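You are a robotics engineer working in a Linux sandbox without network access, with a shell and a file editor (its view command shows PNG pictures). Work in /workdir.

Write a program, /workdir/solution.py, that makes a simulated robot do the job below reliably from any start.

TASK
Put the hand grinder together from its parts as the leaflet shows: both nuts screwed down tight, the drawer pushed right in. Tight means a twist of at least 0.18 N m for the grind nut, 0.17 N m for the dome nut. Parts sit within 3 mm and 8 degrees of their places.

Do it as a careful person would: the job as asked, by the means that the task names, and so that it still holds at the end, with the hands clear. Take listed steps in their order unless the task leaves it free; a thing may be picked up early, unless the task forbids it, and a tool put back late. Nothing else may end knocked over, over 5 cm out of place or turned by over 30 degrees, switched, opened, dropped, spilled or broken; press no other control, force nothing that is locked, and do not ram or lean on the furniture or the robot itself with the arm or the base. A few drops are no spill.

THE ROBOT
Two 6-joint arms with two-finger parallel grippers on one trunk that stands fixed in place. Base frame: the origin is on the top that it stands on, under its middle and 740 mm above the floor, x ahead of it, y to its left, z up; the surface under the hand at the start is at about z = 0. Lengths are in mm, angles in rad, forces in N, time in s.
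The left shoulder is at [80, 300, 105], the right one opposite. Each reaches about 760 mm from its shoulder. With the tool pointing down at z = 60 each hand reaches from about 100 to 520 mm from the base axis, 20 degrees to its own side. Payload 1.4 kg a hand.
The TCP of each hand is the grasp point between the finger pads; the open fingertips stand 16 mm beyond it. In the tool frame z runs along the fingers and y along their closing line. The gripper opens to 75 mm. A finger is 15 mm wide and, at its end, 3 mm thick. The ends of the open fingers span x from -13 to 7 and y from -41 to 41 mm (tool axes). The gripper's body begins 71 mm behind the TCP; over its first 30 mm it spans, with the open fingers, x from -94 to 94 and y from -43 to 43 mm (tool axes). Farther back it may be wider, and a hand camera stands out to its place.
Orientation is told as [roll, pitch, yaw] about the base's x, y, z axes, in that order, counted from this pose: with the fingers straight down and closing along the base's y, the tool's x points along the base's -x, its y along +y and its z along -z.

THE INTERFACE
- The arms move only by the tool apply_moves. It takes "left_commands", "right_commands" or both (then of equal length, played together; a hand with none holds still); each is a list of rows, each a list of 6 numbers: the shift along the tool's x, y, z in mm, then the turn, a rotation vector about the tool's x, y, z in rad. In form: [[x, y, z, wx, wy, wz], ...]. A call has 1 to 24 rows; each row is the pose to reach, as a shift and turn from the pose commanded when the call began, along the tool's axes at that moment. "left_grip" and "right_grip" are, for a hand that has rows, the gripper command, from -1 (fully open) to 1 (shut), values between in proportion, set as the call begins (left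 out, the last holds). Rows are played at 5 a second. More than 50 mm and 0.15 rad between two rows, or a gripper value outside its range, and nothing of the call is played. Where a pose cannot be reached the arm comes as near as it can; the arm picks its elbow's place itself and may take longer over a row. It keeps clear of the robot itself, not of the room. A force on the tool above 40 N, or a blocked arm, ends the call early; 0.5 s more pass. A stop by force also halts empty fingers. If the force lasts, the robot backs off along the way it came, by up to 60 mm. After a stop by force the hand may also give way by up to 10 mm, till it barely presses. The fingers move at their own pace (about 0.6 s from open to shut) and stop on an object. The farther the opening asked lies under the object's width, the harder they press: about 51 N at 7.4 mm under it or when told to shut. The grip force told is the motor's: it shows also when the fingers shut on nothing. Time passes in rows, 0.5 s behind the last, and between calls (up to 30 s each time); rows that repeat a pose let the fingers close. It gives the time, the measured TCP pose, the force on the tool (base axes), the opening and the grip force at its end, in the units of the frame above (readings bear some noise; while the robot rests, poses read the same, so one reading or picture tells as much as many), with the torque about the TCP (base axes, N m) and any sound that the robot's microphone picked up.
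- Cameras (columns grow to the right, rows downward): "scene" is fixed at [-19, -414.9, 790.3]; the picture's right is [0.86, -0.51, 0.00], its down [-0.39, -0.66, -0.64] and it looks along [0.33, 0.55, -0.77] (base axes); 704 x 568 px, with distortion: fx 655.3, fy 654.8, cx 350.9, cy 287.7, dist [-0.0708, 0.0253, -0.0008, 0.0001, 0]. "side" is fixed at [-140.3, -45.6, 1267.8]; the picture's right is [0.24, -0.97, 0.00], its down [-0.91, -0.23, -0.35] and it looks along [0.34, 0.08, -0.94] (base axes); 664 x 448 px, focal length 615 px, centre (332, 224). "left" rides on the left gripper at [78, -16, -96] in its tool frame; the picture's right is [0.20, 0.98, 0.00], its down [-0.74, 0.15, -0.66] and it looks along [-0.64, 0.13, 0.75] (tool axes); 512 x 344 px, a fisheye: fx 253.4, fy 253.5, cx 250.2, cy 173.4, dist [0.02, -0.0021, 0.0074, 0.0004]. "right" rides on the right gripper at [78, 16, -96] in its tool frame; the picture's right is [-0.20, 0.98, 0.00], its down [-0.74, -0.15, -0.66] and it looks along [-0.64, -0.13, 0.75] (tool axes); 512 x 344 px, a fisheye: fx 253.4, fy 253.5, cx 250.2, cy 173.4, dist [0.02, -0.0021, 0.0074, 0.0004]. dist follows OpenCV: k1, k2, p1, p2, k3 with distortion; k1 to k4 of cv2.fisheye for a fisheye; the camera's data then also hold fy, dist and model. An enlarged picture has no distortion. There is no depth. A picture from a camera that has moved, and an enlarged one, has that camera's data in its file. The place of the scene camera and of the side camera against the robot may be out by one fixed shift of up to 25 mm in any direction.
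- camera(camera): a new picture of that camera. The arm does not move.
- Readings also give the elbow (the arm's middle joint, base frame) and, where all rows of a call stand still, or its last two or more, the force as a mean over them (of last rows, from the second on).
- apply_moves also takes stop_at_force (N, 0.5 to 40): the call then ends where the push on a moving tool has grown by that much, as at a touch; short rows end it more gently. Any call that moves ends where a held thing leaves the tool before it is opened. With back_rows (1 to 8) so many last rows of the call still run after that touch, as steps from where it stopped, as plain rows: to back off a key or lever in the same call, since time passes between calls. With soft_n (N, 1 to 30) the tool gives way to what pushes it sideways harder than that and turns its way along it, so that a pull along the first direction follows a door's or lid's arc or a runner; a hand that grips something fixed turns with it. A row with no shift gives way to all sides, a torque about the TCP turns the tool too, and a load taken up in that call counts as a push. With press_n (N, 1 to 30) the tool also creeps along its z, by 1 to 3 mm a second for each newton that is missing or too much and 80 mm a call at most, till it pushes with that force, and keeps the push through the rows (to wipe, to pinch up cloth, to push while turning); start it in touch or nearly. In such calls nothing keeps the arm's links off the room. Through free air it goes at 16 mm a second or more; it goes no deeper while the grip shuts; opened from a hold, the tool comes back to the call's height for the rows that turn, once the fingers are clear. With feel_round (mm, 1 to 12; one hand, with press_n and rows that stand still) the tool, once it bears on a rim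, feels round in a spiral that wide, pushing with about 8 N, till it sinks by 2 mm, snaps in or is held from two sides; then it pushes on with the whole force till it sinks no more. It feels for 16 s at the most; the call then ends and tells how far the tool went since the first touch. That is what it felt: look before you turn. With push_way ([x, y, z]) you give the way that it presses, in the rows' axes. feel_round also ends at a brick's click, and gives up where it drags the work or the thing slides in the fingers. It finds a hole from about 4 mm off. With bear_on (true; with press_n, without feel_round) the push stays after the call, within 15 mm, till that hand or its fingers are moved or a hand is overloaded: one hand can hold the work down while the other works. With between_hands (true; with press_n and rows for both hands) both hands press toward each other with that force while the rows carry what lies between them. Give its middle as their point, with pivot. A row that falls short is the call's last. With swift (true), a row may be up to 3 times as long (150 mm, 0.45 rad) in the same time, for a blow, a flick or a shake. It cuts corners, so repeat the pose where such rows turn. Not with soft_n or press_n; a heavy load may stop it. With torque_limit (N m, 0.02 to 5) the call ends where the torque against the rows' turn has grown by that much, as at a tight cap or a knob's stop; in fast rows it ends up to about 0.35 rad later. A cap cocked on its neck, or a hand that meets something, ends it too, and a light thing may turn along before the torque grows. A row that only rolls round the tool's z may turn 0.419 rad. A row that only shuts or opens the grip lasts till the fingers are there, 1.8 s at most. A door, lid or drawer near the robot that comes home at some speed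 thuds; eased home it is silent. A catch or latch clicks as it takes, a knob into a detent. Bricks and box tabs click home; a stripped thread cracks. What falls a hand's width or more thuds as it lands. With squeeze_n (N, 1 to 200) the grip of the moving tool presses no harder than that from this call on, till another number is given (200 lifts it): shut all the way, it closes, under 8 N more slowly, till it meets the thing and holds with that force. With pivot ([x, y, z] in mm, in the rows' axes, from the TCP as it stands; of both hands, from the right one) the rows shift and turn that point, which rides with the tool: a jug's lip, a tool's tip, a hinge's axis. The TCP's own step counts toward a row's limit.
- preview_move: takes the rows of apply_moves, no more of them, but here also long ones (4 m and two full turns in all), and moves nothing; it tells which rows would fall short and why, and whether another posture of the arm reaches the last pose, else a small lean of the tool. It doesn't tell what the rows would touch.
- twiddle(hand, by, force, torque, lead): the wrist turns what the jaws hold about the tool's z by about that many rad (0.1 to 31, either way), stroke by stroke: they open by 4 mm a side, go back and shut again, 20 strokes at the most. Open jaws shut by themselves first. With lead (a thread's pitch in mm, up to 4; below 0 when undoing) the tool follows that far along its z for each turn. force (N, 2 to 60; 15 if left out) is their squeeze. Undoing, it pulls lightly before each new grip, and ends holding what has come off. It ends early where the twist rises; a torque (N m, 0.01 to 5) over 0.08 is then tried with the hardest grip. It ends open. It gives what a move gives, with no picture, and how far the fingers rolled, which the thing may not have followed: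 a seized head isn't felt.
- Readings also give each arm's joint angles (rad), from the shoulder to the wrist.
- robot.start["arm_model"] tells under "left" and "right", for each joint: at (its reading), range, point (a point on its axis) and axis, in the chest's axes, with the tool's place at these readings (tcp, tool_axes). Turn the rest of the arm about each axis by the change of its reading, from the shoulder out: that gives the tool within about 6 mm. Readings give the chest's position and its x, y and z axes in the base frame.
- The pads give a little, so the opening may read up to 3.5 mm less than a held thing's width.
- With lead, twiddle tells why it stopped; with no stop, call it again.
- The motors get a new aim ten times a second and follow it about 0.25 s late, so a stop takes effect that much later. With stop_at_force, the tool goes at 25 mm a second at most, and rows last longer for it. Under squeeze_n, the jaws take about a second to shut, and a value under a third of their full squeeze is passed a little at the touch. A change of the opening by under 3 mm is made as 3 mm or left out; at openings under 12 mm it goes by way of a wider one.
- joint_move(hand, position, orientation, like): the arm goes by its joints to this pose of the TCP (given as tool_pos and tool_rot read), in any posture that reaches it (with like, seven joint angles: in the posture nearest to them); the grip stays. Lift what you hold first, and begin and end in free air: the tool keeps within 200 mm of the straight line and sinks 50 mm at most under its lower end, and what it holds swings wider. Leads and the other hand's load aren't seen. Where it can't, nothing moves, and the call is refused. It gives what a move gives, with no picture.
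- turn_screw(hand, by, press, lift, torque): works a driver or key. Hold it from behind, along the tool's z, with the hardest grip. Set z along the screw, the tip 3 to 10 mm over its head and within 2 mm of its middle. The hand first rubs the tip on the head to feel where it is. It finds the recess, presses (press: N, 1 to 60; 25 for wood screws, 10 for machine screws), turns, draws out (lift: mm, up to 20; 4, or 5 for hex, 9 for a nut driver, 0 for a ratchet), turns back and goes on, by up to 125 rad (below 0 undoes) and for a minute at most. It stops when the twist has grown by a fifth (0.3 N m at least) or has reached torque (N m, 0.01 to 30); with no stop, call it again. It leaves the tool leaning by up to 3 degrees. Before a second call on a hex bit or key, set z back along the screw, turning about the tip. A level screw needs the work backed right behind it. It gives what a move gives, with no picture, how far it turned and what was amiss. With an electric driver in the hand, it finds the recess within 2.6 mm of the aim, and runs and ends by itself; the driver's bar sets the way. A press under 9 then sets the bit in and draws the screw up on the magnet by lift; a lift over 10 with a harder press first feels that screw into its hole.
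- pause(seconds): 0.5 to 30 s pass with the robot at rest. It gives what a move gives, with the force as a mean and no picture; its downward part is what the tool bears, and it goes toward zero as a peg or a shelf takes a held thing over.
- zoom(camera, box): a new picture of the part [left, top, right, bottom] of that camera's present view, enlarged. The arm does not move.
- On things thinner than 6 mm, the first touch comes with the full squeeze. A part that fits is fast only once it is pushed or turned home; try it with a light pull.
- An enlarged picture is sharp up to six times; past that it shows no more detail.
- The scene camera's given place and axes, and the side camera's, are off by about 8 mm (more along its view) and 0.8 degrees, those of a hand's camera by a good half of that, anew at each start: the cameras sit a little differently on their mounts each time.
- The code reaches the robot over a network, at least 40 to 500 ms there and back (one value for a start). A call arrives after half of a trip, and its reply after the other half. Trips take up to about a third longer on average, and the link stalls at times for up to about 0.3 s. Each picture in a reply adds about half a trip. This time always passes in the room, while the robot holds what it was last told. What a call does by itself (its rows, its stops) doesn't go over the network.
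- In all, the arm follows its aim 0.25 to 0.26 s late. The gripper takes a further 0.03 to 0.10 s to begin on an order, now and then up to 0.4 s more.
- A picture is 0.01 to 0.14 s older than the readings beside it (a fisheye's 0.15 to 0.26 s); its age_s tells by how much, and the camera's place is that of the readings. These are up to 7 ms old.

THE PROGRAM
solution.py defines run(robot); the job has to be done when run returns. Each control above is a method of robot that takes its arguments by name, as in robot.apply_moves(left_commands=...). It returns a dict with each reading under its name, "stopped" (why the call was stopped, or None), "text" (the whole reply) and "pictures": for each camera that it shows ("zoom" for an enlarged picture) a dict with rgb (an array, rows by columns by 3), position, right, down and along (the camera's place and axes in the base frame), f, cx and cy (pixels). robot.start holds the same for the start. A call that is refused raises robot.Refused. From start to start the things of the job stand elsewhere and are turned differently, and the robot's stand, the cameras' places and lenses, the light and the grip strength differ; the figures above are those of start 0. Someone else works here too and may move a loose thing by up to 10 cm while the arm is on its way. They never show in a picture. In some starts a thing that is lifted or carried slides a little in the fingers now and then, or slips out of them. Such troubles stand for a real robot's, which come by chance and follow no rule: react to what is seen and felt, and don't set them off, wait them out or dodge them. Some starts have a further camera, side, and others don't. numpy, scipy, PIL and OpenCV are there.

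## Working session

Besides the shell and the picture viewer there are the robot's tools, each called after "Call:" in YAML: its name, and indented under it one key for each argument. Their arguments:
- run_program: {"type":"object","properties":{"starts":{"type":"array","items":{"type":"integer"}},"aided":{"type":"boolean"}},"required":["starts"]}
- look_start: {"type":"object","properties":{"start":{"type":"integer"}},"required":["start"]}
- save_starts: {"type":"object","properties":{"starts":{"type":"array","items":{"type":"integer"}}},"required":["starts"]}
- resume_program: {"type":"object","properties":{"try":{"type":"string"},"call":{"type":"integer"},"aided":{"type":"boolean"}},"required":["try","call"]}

Start 0 reads:
t: 0.0
left_tool_pos: [394.1, 296.7, 115.0]
left_tool_rot: [-0.005, 0.033, 0.002]
left_ft_force: [0.8, 0.0, -0.5]
left_wrist_torque: [0.0, 0.0, 0.02]
left_width: 75.0
left_grip_force: 0.2
left_joint angles: [0.007, 0.447, 0.0, 1.321, 1.405, 1.566, 0.007]
left_elbow: [194.0, 299.1, 343.2]
right_tool_pos: [397.9, -296.1, 119.0]
right_tool_rot: [0.007, 0.035, 0.004]
right_ft_force: [0.4, 0.4, 0.1]
right_wrist_torque: [-0.02, 0.01, 0.03]
right_width: 75.0
right_grip_force: 0.0
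right_joint angles: [0.007, 0.466, 0.0, 1.279, 1.433, 1.564, 0.003]
right_elbow: [199.1, -299.0, 340.9]
chest position: [0.1, -0.0, 105.0]
chest axes: [[1.0, 0.0, 0.0], [0.0, 1.0, 0.0], [0.0, 0.0, 1.0]]
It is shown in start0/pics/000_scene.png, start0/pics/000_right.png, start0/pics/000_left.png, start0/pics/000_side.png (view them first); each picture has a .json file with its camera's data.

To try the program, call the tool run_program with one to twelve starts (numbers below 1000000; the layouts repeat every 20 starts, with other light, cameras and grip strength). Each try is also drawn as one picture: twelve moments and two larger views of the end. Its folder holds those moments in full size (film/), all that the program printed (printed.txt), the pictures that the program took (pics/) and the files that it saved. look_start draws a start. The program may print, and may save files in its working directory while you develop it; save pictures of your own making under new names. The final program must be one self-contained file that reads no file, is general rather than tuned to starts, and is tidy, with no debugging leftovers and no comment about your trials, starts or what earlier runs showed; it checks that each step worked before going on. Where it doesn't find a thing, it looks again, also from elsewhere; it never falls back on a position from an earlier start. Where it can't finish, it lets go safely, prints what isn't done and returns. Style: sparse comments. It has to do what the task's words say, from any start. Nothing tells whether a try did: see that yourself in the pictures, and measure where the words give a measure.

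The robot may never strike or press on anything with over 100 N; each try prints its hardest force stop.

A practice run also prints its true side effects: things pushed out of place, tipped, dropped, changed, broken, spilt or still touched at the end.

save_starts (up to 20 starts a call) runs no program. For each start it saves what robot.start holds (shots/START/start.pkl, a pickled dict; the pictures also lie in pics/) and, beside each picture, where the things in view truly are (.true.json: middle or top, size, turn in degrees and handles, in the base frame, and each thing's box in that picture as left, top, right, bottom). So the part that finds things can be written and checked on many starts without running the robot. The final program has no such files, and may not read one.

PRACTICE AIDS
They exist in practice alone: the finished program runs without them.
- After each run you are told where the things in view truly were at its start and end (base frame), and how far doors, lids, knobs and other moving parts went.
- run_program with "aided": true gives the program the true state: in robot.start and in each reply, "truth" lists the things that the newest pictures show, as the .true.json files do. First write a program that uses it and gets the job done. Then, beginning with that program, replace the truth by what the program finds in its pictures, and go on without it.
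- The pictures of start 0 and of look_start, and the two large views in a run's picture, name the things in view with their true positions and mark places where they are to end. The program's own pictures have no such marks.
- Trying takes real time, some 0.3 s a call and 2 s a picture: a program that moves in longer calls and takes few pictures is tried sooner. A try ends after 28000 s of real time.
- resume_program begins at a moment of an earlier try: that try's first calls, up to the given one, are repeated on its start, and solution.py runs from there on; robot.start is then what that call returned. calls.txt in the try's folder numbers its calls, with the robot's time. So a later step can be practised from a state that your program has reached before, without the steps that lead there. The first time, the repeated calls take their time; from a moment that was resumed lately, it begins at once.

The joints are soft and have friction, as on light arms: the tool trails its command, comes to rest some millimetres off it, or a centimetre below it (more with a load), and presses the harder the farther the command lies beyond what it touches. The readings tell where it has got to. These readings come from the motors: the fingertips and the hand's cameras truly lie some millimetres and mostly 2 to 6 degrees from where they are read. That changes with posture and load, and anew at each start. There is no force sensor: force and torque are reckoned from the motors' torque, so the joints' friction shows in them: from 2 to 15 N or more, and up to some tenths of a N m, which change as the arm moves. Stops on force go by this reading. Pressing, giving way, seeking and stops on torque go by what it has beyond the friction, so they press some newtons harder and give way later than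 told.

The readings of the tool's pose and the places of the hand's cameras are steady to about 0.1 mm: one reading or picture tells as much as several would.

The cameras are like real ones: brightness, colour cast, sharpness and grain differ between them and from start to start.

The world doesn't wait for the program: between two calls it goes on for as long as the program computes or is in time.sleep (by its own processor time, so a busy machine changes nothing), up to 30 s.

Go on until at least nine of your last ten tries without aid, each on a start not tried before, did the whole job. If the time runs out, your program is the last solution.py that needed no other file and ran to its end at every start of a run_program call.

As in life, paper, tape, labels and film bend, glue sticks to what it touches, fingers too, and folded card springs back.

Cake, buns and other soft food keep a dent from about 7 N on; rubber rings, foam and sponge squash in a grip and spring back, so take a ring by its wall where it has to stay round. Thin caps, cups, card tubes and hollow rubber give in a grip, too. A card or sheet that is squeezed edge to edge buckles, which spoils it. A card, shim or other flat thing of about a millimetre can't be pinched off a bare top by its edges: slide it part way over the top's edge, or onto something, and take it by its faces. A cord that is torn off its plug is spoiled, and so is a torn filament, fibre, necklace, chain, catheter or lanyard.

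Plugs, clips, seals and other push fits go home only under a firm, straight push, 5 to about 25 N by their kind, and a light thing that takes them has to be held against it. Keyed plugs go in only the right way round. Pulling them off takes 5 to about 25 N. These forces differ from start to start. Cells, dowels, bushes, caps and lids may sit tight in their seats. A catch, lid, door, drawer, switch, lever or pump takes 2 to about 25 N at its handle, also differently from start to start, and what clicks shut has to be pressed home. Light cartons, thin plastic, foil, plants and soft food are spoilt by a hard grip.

```bash
cd /workdir; ls -laR . | head -50; cat start0/pics/*.json; nproc; free -g; python3 -c "import cv2, scipy, numpy; print(cv2.__version__, scipy.__version__, numpy.__version__)"; pip list 2>/dev/null
```

```text
.:
total 16
drwxr-xr-x  4 agent agent 4096 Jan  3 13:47 .
drwxr-xr-x 22 root  root  4096 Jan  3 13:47 ..
drwxr-xr-x  2 agent agent 4096 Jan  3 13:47 pics
drwxr-xr-x  3 agent agent 4096 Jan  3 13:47 start0

./pics:
total 8
drwxr-xr-x 2 agent agent 4096 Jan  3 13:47 .
drwxr-xr-x 4 agent agent 4096 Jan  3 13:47 ..

./start0:
total 12
drwxr-xr-x 3 agent agent 4096 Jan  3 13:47 .
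drwxr-xr-x 4 agent agent 4096 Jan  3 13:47 ..
drwxr-xr-x 2 agent agent 4096 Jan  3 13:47 pics

./start0/pics:
total 1552
drwxr-xr-x 2 agent agent   4096 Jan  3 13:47 .
drwxr-xr-x 3 agent agent   4096 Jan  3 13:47 ..
-rw-r--r-- 1 agent agent    268 Jan  1  1970 000_left.json
-rw-r--r-- 1 agent agent 245546 Jan  1  1970 000_left.png
-rw-r--r-- 1 agent agent    270 Jan  1  1970 000_right.json
-rw-r--r-- 1 agent agent 218730 Jan  1  1970 000_right.png
-rw-r--r-- 1 agent agent    275 Jan  1  1970 000_scene.json
-rw-r--r-- 1 agent agent 597870 Jan  1  1970 000_scene.png
-rw-r--r-- 1 agent agent    196 Jan  1  1970 000_side.json
-rw-r--r-- 1 agent agent 497137 Jan  1  1970 000_side.png
{"position": [320.4, 281.0, 214.2], "right": [-0.2037, 0.979, 0.0026], "down": [0.7595, 0.1564, 0.6314], "along": [0.6178, 0.1306, -0.7755], "f": 253.4, "cx": 250.2, "cy": 173.4, "fy": 253.5, "dist": [0.02, -0.0021, 0.0074, 0.0004], "model": "fisheye", "age_s": 0.213}{"position": [322.5, -280.5, 218.3], "right": [0.1994, 0.9799, 0.0006], "down": [0.7616, -0.1554, 0.6291], "along": [0.6166, -0.125, -0.7773], "f": 253.4, "cx": 250.2, "cy": 173.4, "fy": 253.5, "dist": [0.02, -0.0021, 0.0074, 0.0004], "model": "fisheye", "age_s": 0.186}{"position": [-19.0, -414.9, 790.3], "right": [0.8593, -0.5114, 0.0], "down": [-0.3918, -0.6583, -0.6427], "along": [0.3287, 0.5523, -0.7661], "f": 655.3, "cx": 350.9, "cy": 287.7, "fy": 654.8, "dist": [-0.0708, 0.0253, -0.0008, 0.0001, 0], "model": "radial", "age_s": 0.041}{"position": [-140.3, -45.6, 1267.8], "right": [0.2422, -0.9702, 0.0], "down": [-0.9089, -0.2269, -0.3498], "along": [0.3394, 0.0847, -0.9368], "f": 615.4, "cx": 332.0, "cy": 224.0, "age_s": 0.07}2
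               total        used        free      shared  buff/cache   available
Mem:               3           0           3           0           0           3
Swap:              0           0           0
4.12.0 1.16.1 2.3.5
```

View /workdir/start0/pics/000_scene.png

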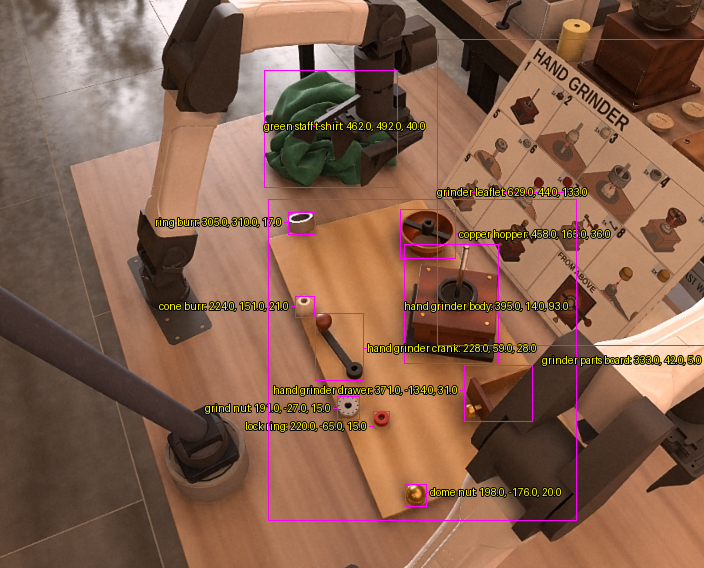

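View /workdir/start0/pics/000_right.png

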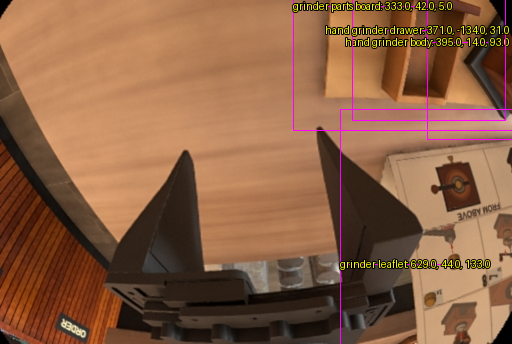

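View /workdir/start0/pics/000_left.png

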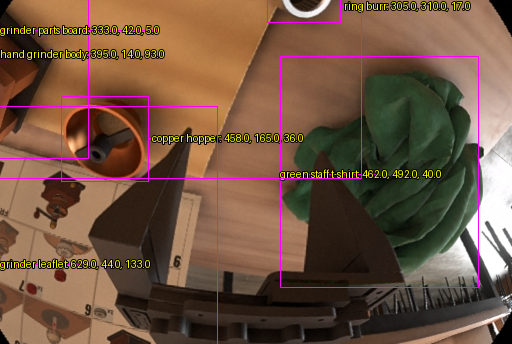

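View /workdir/start0/pics/000_side.png

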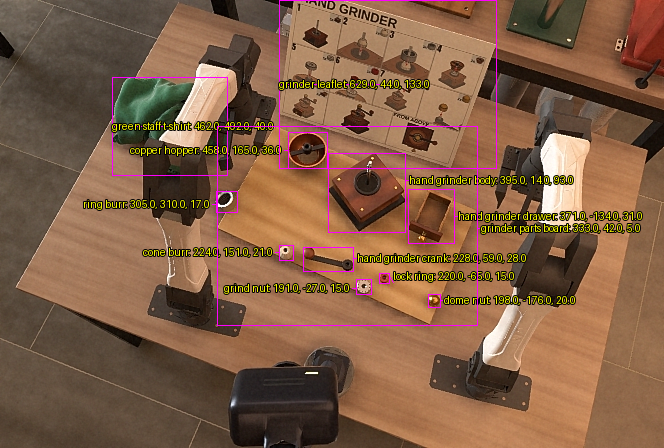

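```bash
cd /workdir; cat > solution.py <<'EOF'
import numpy as np, pickle
from PIL import Image
def run(robot):
    s = robot.start
    print({k:(v if k not in ('pictures',) else list(v)) for k,v in s.items()})
    print([m for m in dir(robot) if not m.startswith('_')])
    for i,(cam,box) in enumerate([('side',[270,0,510,170]),('side',[280,0,390,80]),('side',[380,10,500,100]),('side',[275,55,385,135]),('side',[370,80,490,170]),
        ('scene',[430,30,704,350]),('scene',[490,50,620,170]),('scene',[580,110,704,240]),('scene',[440,130,580,270]),('scene',[540,210,690,350]),
        ('scene',[390,200,520,370]),('scene',[280,280,400,440]),('side',[320,140,470,250]),('side',[270,230,450,320])]):
        r = robot.zoom(camera=cam, box=box)
        p = r['pictures']['zoom']
        print(i, p['rgb'].shape, {k:v for k,v in p.items() if k!='rgb'})
    print(r)
EOF
```

```text
(no output)
```

Call:
run_program:
  starts: [0]
  aided: true

```text
start 0: the program ran to its end; ended at 3 s after 14 calls; force stops 0; side effects: none; picture: runs/001_start0/film.png
truly, at the start (base frame, mm): hand grinder body middle [395.0, 14.0, 93.0], turned 139.0 degrees; cone burr middle [224.0, 151.0, 21.0], turned 167.0 degrees; ring burr middle [305.0, 310.0, 17.0], turned 61.0 degrees; copper hopper middle [458.0, 165.0, 36.0], turned 120.0 degrees; lock ring middle [220.0, -65.0, 15.0], turned -154.0 degrees; hand grinder crank middle [228.0, 59.0, 28.0], turned 90.0 degrees; hand grinder drawer middle [371.0, -134.0, 31.0], turned -101.0 degrees; grind nut middle [191.0, -27.0, 15.0], turned 0.0 degrees; dome nut middle [198.0, -176.0, 20.0], turned 154.0 degrees; green staff t-shirt middle [462.0, 492.0, 40.0], its own corners (two of the hem, then the upper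 outer ends) [[515.0, 377.0, 2.0], [345.0, 520.0, 2.0], [349.0, 502.0, 19.0], [515.0, 488.0, 1.0]], the middle of its top edge [395.0, 555.0, 11.0], 14% lying open; grinder parts board middle [333.0, 42.0, 5.0], turned -101.0 degrees; grinder leaflet middle [629.0, 44.0, 133.0], turned -95.0 degrees
truly, at the end (base frame, mm): hand grinder body middle [395.0, 14.0, 93.0], turned 139.0 degrees; cone burr middle [224.0, 151.0, 21.0], turned 167.0 degrees; ring burr middle [305.0, 310.0, 17.0], turned 61.0 degrees; copper hopper middle [458.0, 165.0, 36.0], turned 120.0 degrees; lock ring middle [220.0, -65.0, 15.0], turned -154.0 degrees; hand grinder crank middle [228.0, 59.0, 28.0], turned 90.0 degrees; hand grinder drawer middle [371.0, -134.0, 31.0], turned -101.0 degrees; grind nut middle [191.0, -27.0, 15.0], turned 0.0 degrees; dome nut middle [198.0, -176.0, 20.0], turned 154.0 degrees; green staff t-shirt middle [462.0, 492.0, 40.0], its own corners (two of the hem, then the upper outer ends) [[515.0, 377.0, 2.0], [345.0, 520.0, 2.0], [349.0, 502.0, 19.0], [515.0, 488.0, 1.0]], the middle of its top edge [395.0, 555.0, 11.0], 14% lying open; grinder parts board middle [333.0, 42.0, 5.0], turned -101.0 degrees; grinder leaflet middle [629.0, 44.0, 133.0], turned -95.0 degrees
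0, 20.0]}, {'name': 'hand grinder crank', 'centre': [228.0, 59.0, 28.0], 'size': [108.0, 24.0, 36.0], 'yaw': 90.0, 'tilt': 0, 'foot_top_z': [10.0, 46.0]}, {'name': 'hand grinder drawer', 'centre': [371.0, -134.0, 31.0], 'size': [72.0, 117.0, 41.0], 'yaw': -101.0, 'tilt': 0, 'foot_top_z': [10.0, 51.0]}, {'name': 'grind nut', 'centre': [191.0, -27.0, 15.0], 'size': [30.0, 29.0, 10.0], 'yaw': 0.0, 'tilt': 0, 'foot_top_z': [10.0, 20.0]}, {'name': 'dome nut', 'centre': [198.0, -176.0, 20.0], 'size': [24.0, 24.0, 20.0], 'yaw': 154.0, 'tilt': 0, 'foot_top_z': [10.0, 30.0]}, {'name': 'green staff t-shirt', 'centre': [462.0, 492.0, 40.0], 'corners': [[391.0, 613.0, 13.0], [353.0, 394.0, 21.0], [532.0, 361.0, 3.0], [519.0, 605.0, 58.0]], 'top_z': 130.0, 'own_corners': [[515.0, 377.0, 2.0], [345.0, 520.0, 2.0], [349.0, 502.0, 19.0], [515.0, 488.0, 1.0]], 'lies_open': 0.14, 'neck': [395.0, 555.0, 11.0]}, {'name': 'grinder parts board', 'centre': [333.0, 42.0, 5.0], 'size': [500.0, 280.0, 10.0], 'yaw': -101.0, 'tilt': 0, 'foot_top_z': [0.0, 10.0]}, {'name': 'grinder leaflet', 'centre': [629.0, 44.0, 133.0], 'size': [420.0, 193.0, 265.0], 'yaw': -95.0, 'tilt': 0, 'foot_top_z': [0.0, 265.0]}], 'pictures': {'zoom': {'position': array([-140.3,  -45.6, 1267.8]), 'right': array([ 0.2422, -0.9702,  0.    ]), 'down': array([-0.9089, -0.2269, -0.3498]), 'along': array([ 0.3394,  0.0847, -0.9368]), 'f': 2270.3, 'cx': 228.7, 'cy': 35.9, 'age_s': 0.097, 'rgb': array([[[196, 137,  85],
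        [182, 125,  74],
        [187, 131,  78],
        ...,
        [111,  73,  43],
        [109,  70,  39],
        [108,  64,  36]],

       [[186, 130,  77],
        [186, 129,  76],
        [188, 132,  78],
        ...,
        [105,  65,  37],
        [103,  65,  34],
        [102,  62,  33]],

       [[188, 130,  76],
        [187, 128,  74],
        [185, 128,  74],
        ...,
        [112,  68,  42],
        [110,  70,  40],
        [107,  68,  38]],

       ...,

       [[145, 100,  71],
        [143,  97,  70],
        [145,  99,  69],
        ...,
        [144,  98,  69],
        [147,  99,  71],
        [150, 103,  75]],

       [[144, 102,  71],
        [143, 100,  71],
        [138,  93,  64],
        ...,
        [145,  98,  70],
        [144,  98,  73],
        [145,  99,  76]],

       [[141, 100,  68],
        [138,  97,  66],
        [136,  91,  64],
        ...,
        [149, 103,  73],
        [141,  97,  68],
        [142,  97,  72]]], shape=(448, 664, 3), dtype=uint8)}}}
```

Call:
save_starts:
  starts: [0,1,2,3,4,5,6,7,8,9,10,11,12,13,14,15,16,17,18,19]

```text
shots/0: start.pkl, pics/000_scene.true.json, pics/000_right.true.json, pics/000_left.true.json, pics/000_side.true.json
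shots/1: start.pkl, pics/000_scene.true.json, pics/000_right.true.json, pics/000_left.true.json, pics/000_side.true.json
shots/2: start.pkl, pics/000_scene.true.json, pics/000_right.true.json, pics/000_left.true.json, pics/000_side.true.json
shots/3: start.pkl, pics/000_scene.true.json, pics/000_right.true.json, pics/000_left.true.json, pics/000_side.true.json
shots/4: start.pkl, pics/000_scene.true.json, pics/000_right.true.json, pics/000_left.true.json, pics/000_side.true.json
shots/5: start.pkl, pics/000_scene.true.json, pics/000_right.true.json, pics/000_left.true.json, pics/000_side.true.json
shots/6: start.pkl, pics/000_scene.true.json, pics/000_right.true.json, pics/000_left.true.json, pics/000_side.true.json
shots/7: start.pkl, pics/000_scene.true.json, pics/000_right.true.json, pics/000_left.true.json, pics/000_side.true.json
shots/8: start.pkl, pics/000_scene.true.json, pics/000_right.true.json, pics/000_left.true.json, pics/000_side.true.json
shots/9: start.pkl, pics/000_scene.true.json, pics/000_right.true.json, pics/000_left.true.json, pics/000_side.true.json
shots/10: start.pkl, pics/000_scene.true.json, pics/000_right.true.json, pics/000_left.true.json, pics/000_side.true.json
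shots/11: start.pkl, pics/000_scene.true.json, pics/000_right.true.json, pics/000_left.true.json, pics/000_side.true.json
shots/12: start.pkl, pics/000_scene.true.json, pics/000_right.true.json, pics/000_left.true.json, pics/000_side.true.json
shots/13: start.pkl, pics/000_scene.true.json, pics/000_right.true.json, pics/000_left.true.json, pics/000_side.true.json
shots/14: start.pkl, pics/000_scene.true.json, pics/000_right.true.json, pics/000_left.true.json, pics/000_side.true.json
shots/15: start.pkl, pics/000_scene.true.json, pics/000_right.true.json, pics/000_left.true.json, pics/000_side.true.json
shots/16: start.pkl, pics/000_scene.true.json, pics/000_right.true.json, pics/000_left.true.json, pics/000_side.true.json
shots/17: start.pkl, pics/000_scene.true.json, pics/000_right.true.json, pics/000_left.true.json, pics/000_side.true.json
shots/18: start.pkl, pics/000_scene.true.json, pics/000_right.true.json, pics/000_left.true.json, pics/000_side.true.json
shots/19: start.pkl, pics/000_scene.true.json, pics/000_right.true.json, pics/000_left.true.json, pics/000_side.true.json
```

```bash
cd /workdir; ls runs/001_start0 runs/001_start0/pics; head -c 7000 runs/001_start0/printed.txt; cat runs/001_start0/calls.txt; ls shots/*/pics | head -40
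```

```text
runs/001_start0:
calls.txt
film
film.png
pics
printed.txt
solution.py

runs/001_start0/pics:
000_left.json
000_left.png
000_right.json
000_right.png
000_scene.json
000_scene.png
000_side.json
000_side.png
001_zoom.json
001_zoom.png
002_zoom.json
002_zoom.png
003_zoom.json
003_zoom.png
004_zoom.json
004_zoom.png
005_zoom.json
005_zoom.png
006_zoom.json
006_zoom.png
007_zoom.json
007_zoom.png
008_zoom.json
008_zoom.png
009_zoom.json
009_zoom.png
010_zoom.json
010_zoom.png
011_zoom.json
011_zoom.png
012_zoom.json
012_zoom.png
013_zoom.json
013_zoom.png
014_zoom.json
014_zoom.png
{'stopped': None, 'text': 't: 0.0\nleft_tool_pos: [394.1, 296.7, 115.0]\nleft_tool_rot: [-0.005, 0.033, 0.002]\nleft_ft_force: [0.8, 0.0, -0.5]\nleft_wrist_torque: [0.0, 0.0, 0.02]\nleft_width: 75.0\nleft_grip_force: 0.2\nleft_joint angles: [0.007, 0.447, 0.0, 1.321, 1.405, 1.566, 0.007]\nleft_elbow: [194.0, 299.1, 343.2]\nright_tool_pos: [397.9, -296.1, 119.0]\nright_tool_rot: [0.007, 0.035, 0.004]\nright_ft_force: [0.4, 0.4, 0.1]\nright_wrist_torque: [-0.02, 0.01, 0.03]\nright_width: 75.0\nright_grip_force: 0.0\nright_joint angles: [0.007, 0.466, 0.0, 1.279, 1.433, 1.564, 0.003]\nright_elbow: [199.1, -299.0, 340.9]\nchest position: [0.1, -0.0, 105.0]\nchest axes: [[1.0, 0.0, 0.0], [0.0, 1.0, 0.0], [0.0, 0.0, 1.0]]', 't': 0.0, 'left_tool_pos': [394.1, 296.7, 115.0], 'left_tool_rot': [-0.005, 0.033, 0.002], 'left_ft_force': [0.8, 0.0, -0.5], 'left_wrist_torque': [0.0, 0.0, 0.02], 'left_width': 75.0, 'left_grip_force': 0.2, 'left_joint angles': [0.007, 0.447, 0.0, 1.321, 1.405, 1.566, 0.007], 'left_elbow': [194.0, 299.1, 343.2], 'right_tool_pos': [397.9, -296.1, 119.0], 'right_tool_rot': [0.007, 0.035, 0.004], 'right_ft_force': [0.4, 0.4, 0.1], 'right_wrist_torque': [-0.02, 0.01, 0.03],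 'right_width': 75.0, 'right_grip_force': 0.0, 'right_joint angles': [0.007, 0.466, 0.0, 1.279, 1.433, 1.564, 0.003], 'right_elbow': [199.1, -299.0, 340.9], 'chest position': [0.1, -0.0, 105.0], 'chest axes': [[1.0, 0.0, 0.0], [0.0, 1.0, 0.0], [0.0, 0.0, 1.0]], 'truth': [{'name': 'hand grinder body', 'centre': [395.0, 14.0, 93.0], 'size': [126.0, 119.0, 166.0], 'yaw': 139.0, 'tilt': 0, 'foot_top_z': [10.0, 176.0]}, {'name': 'cone burr', 'centre': [224.0, 151.0, 21.0], 'size': [29.0, 28.0, 22.0], 'yaw': 167.0, 'tilt': 0, 'foot_top_z': [10.0, 32.0]}, {'name': 'ring burr', 'centre': [305.0, 310.0, 17.0], 'size': [44.0, 44.0, 20.0], 'yaw': 61.0, 'tilt': 23, 'foot_top_z': [-3.0, 37.0]}, {'name': 'copper hopper', 'centre': [458.0, 165.0, 36.0], 'size': [87.0, 87.0, 52.0], 'yaw': 120.0, 'tilt': 0, 'foot_top_z': [10.0, 62.0]}, {'name': 'lock ring', 'centre': [220.0, -65.0, 15.0], 'size': [20.0, 20.0, 10.0], 'yaw': -154.0, 'tilt': 0, 'foot_top_z': [10.0, 20.0]}, {'name': 'hand grinder crank', 'centre': [228.0, 59.0, 28.0], 'size': [108.0, 24.0, 36.0], 'yaw': 90.0, 'tilt': 0, 'foot_top_z': [10.0, 46.0]}, {'name': 'hand grinder drawer', 'centre': [371.0, -134.0, 31.0], 'size': [72.0, 117.0, 41.0], 'yaw': -101.0, 'tilt': 0, 'foot_top_z': [10.0, 51.0]}, {'name': 'grind nut', 'centre': [191.0, -27.0, 15.0], 'size': [30.0, 29.0, 10.0], 'yaw': 0.0, 'tilt': 0, 'foot_top_z': [10.0, 20.0]}, {'name': 'dome nut', 'centre': [198.0, -176.0, 20.0], 'size': [24.0, 24.0, 20.0], 'yaw': 154.0, 'tilt': 0, 'foot_top_z': [10.0, 30.0]}, {'name': 'green staff t-shirt', 'centre': [462.0, 492.0, 40.0], 'corners': [[391.0, 613.0, 13.0], [353.0, 394.0, 21.0], [532.0, 361.0, 3.0], [519.0, 605.0, 58.0]], 'top_z': 130.0, 'own_corners': [[515.0, 377.0, 2.0], [345.0, 520.0, 2.0], [349.0, 502.0, 19.0], [515.0, 488.0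, 1.0]], 'lies_open': 0.14, 'neck': [395.0, 555.0, 11.0]}, {'name': 'grinder parts board', 'centre': [333.0, 42.0, 5.0], 'size': [500.0, 280.0, 10.0], 'yaw': -101.0, 'tilt': 0, 'foot_top_z': [0.0, 10.0]}, {'name': 'grinder leaflet', 'centre': [629.0, 44.0, 133.0], 'size': [420.0, 193.0, 265.0], 'yaw': -95.0, 'tilt': 0, 'foot_top_z': [0.0, 265.0]}], 'pictures': ['scene', 'right', 'left', 'side'], 'arm_model': {'left': {'at': [0.00681, 0.44646, 0.0, 1.32191, 1.40551, 1.56591, 0.00768], 'range': [[-2.58309, 3.01942], [-1.53589, 2.05949], [0.0, 0.0], [0.03491, 3.05433], [-1.53589, 1.53589], [0.03491, 3.10669], [-2.05949, 2.05949]], 'point': [[60.0, 300.0, -40.9], [80.0, 299.8, 0.0], [80.0, 299.8, 0.0], [194.0, 299.1, 238.2], [446.0, 297.3, 248.9], [483.1, 297.1, 173.6], [442.5, 297.2, 139.6]], 'axis': [[0.0, 0.0, -1.0], [0.0068, 1.0, 0.0], [0.0, 0.0, 0.0], [0.0068, 1.0, 0.0], [0.0068, 1.0, 0.0], [0.9995, -0.0068, -0.0323], [0.0324, 0.0047, 0.9995]], 'slides': [False, False, False, False, False, False, False], 'tcp': [394.2, 296.6, 10.1], 'tool_axes': [[-0.9995, -0.0009, 0.0324], [-0.001, 1.0, -0.0047], [-0.0324, -0.0047, -0.9995]]}, 'right': {'at': [0.00768, 0.466, 0.0, 1.27845, 1.43222, 1.56347, 0.00419], 'range': [[-2.58309, 3.01942], [-1.53589, 2.05949], [0.0, 0.0], [0.03491, 3.05433], [-1.53589, 1.53589], [0.03491, 3.10669], [-2.05949, 2.05949]], 'point': [[60.0, -300.0, -40.9], [80.0, -299.8, 0.0], [80.0, -299.8, 0.0], [198.6, -298.9, 235.9], [450.3, -297.0, 252.6], [487.2, -296.7, 177.3], [446.5, -296.8, 143.4]], 'axis': [[0.0, 0.0, 1.0], [-0.0077, 1.0, 0.0], [0.0, 0.0, 0.0], [-0.0077, 1.0, 0.0], [-0.0077, 1.0, 0.0], [-0.9994, -0.0077, 0.0352], [-0.0352, 0.0071, -0.9994]], 'slides': [False, False, False, False, False, False, False], 'tcp': [397.9, -296.0, 14.0], 'tool_axes':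 [[-0.9994, -0.0035, 0.0352], [-0.0032, 1.0, 0.0072], [-0.0352, 0.0071, -0.9994]]}}}
['Refused', 'start']
0 (448, 664, 3) {'position': array([-140.3,  -45.6, 1267.8]), 'right': array([ 0.2422, -0.9702,  0.    ]), 'down': array([-0.9089, -0.2269, -0.3498]), 'along': array([ 0.3394,  0.0847, -0.9368]), 'f': 1621.9, 'cx': 179.2, 'cy': 590.3, 'age_s': 0.056}
1 (448, 664, 3) {'position': array([-140.3,  -45.6, 1267.8]), 'right': array([ 0.2422, -0.9702,  0.    ]), 'down': array([-0.9089, -0.2269, -0.3498]), 'along': array([ 0.3394,  0.0847, -0.9368]), 'f': 3446.4, 'cx': 315.2, 'cy': 1254.4, 'age_s': 0.095}
2 (448, 664, 3) {'position': array([-140.3,  -45.6, 1267.8]), 'right': array([ 0.2422, -0.9702,  0.    ]), 'down': array([-0.9089, -0.2269, -0.3498]), 'along': array([ 0.3394,  0.0847, -0.9368]), 'f': 3063.5, 'cx': -205.6, 'cy': 1065.2, 'age_s': 0.074}
3 (448, 664, 3) {'position': array([-140.3,  -45.6, 1267.8]), 'right': array([ 0.2422, -0.9702,  0.    ]), 'down': array([-0.9089, -0.2269, -0.3498]), 'along': array([ 0.3394,  0.0847, -0.9368]), 'f': 3446.4, 'cx': 343.2, 'cy': 946.4, 'age_s': 0.054}
4 (448, 664, 3) {'position': array([-140.3,  -45.6, 1267.8]), 'right': array([ 0.2422, -0.9702,  0.    ]), 'down': array([-0.9089, -0.2269, -0.3498]), 'along': array([ 0.3394,  0.0847, -0.9368]), 'f': 3063.5, 'cx': -155.8, 'cy': 716.8, 'age_s': 0.063}
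5 (570, 704, 3) {'position': array([ -19. , -414.9,  790.3]), 'right': array([ 0.8593, -0.5114,  0.    ]), 'down': array([-0.3918, -0.6583, -0.6427]), 'along': array([ 0.3287,  0.5523, -0.7661]), 'f': 1136.0, 'cx': 68.0, 'cy': 458.9, 'age_s': 0.081}
6 (570, 704, 3) {'position': array([ -19. , -414.9,  790.3]), 'right': array([ 0.8593, -0.5114,  0.    ]), 'down': array([-0.3918, -0.6583, -0.6427]), 'along': array([ 0.3287,  0.5523, -0.7661]), 'f': 3012.7, 'cx': -600.0, 'cy': 1113.8, 'age_s': 0.05}
7 (570, 704, 3) {'position': array([ -19. , -414.9,  790.3]), 'right': array([ 0.8593, -0.5114,  0.    ]), 'down': array([-0.3918, -0.6583, -0.6427]), 'along': array([ 0.3287,  0.5523, -0.7661]), 'f': 2792.9, 'cx': -859.5, 'cy': 774.5, 'age_s': 0.068}
8 (570, 704, 3) {'position': array([ -19. , -414.9,  790.3]), 'rig1 0.1 s zoom
2 0.4 s zoom
3 0.5 s zoom
4 0.7 s zoom
5 0.9 s zoom
6 1.1 s zoom
7 1.3 s zoom
8 1.7 s zoom
9 1.9 s zoom
10 2.0 s zoom
11 2.2 s zoom
12 2.4 s zoom
13 2.6 s zoom
14 2.8 s zoom
shots/0/pics:
000_left.json
000_left.png
000_left.true.json
000_right.json
000_right.png
000_right.true.json
000_scene.json
000_scene.png
000_scene.true.json
000_side.json
000_side.png
000_side.true.json

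shots/1/pics:
000_left.json
000_left.png
000_left.true.json
000_right.json
000_right.png
000_right.true.json
000_scene.json
000_scene.png
000_scene.true.json
000_side.json
000_side.png
000_side.true.json

shots/10/pics:
000_left.json
000_left.png
000_left.true.json
000_right.json
000_right.png
000_right.true.json
000_scene.json
000_scene.png
000_scene.true.json
000_side.json
000_side.png
```

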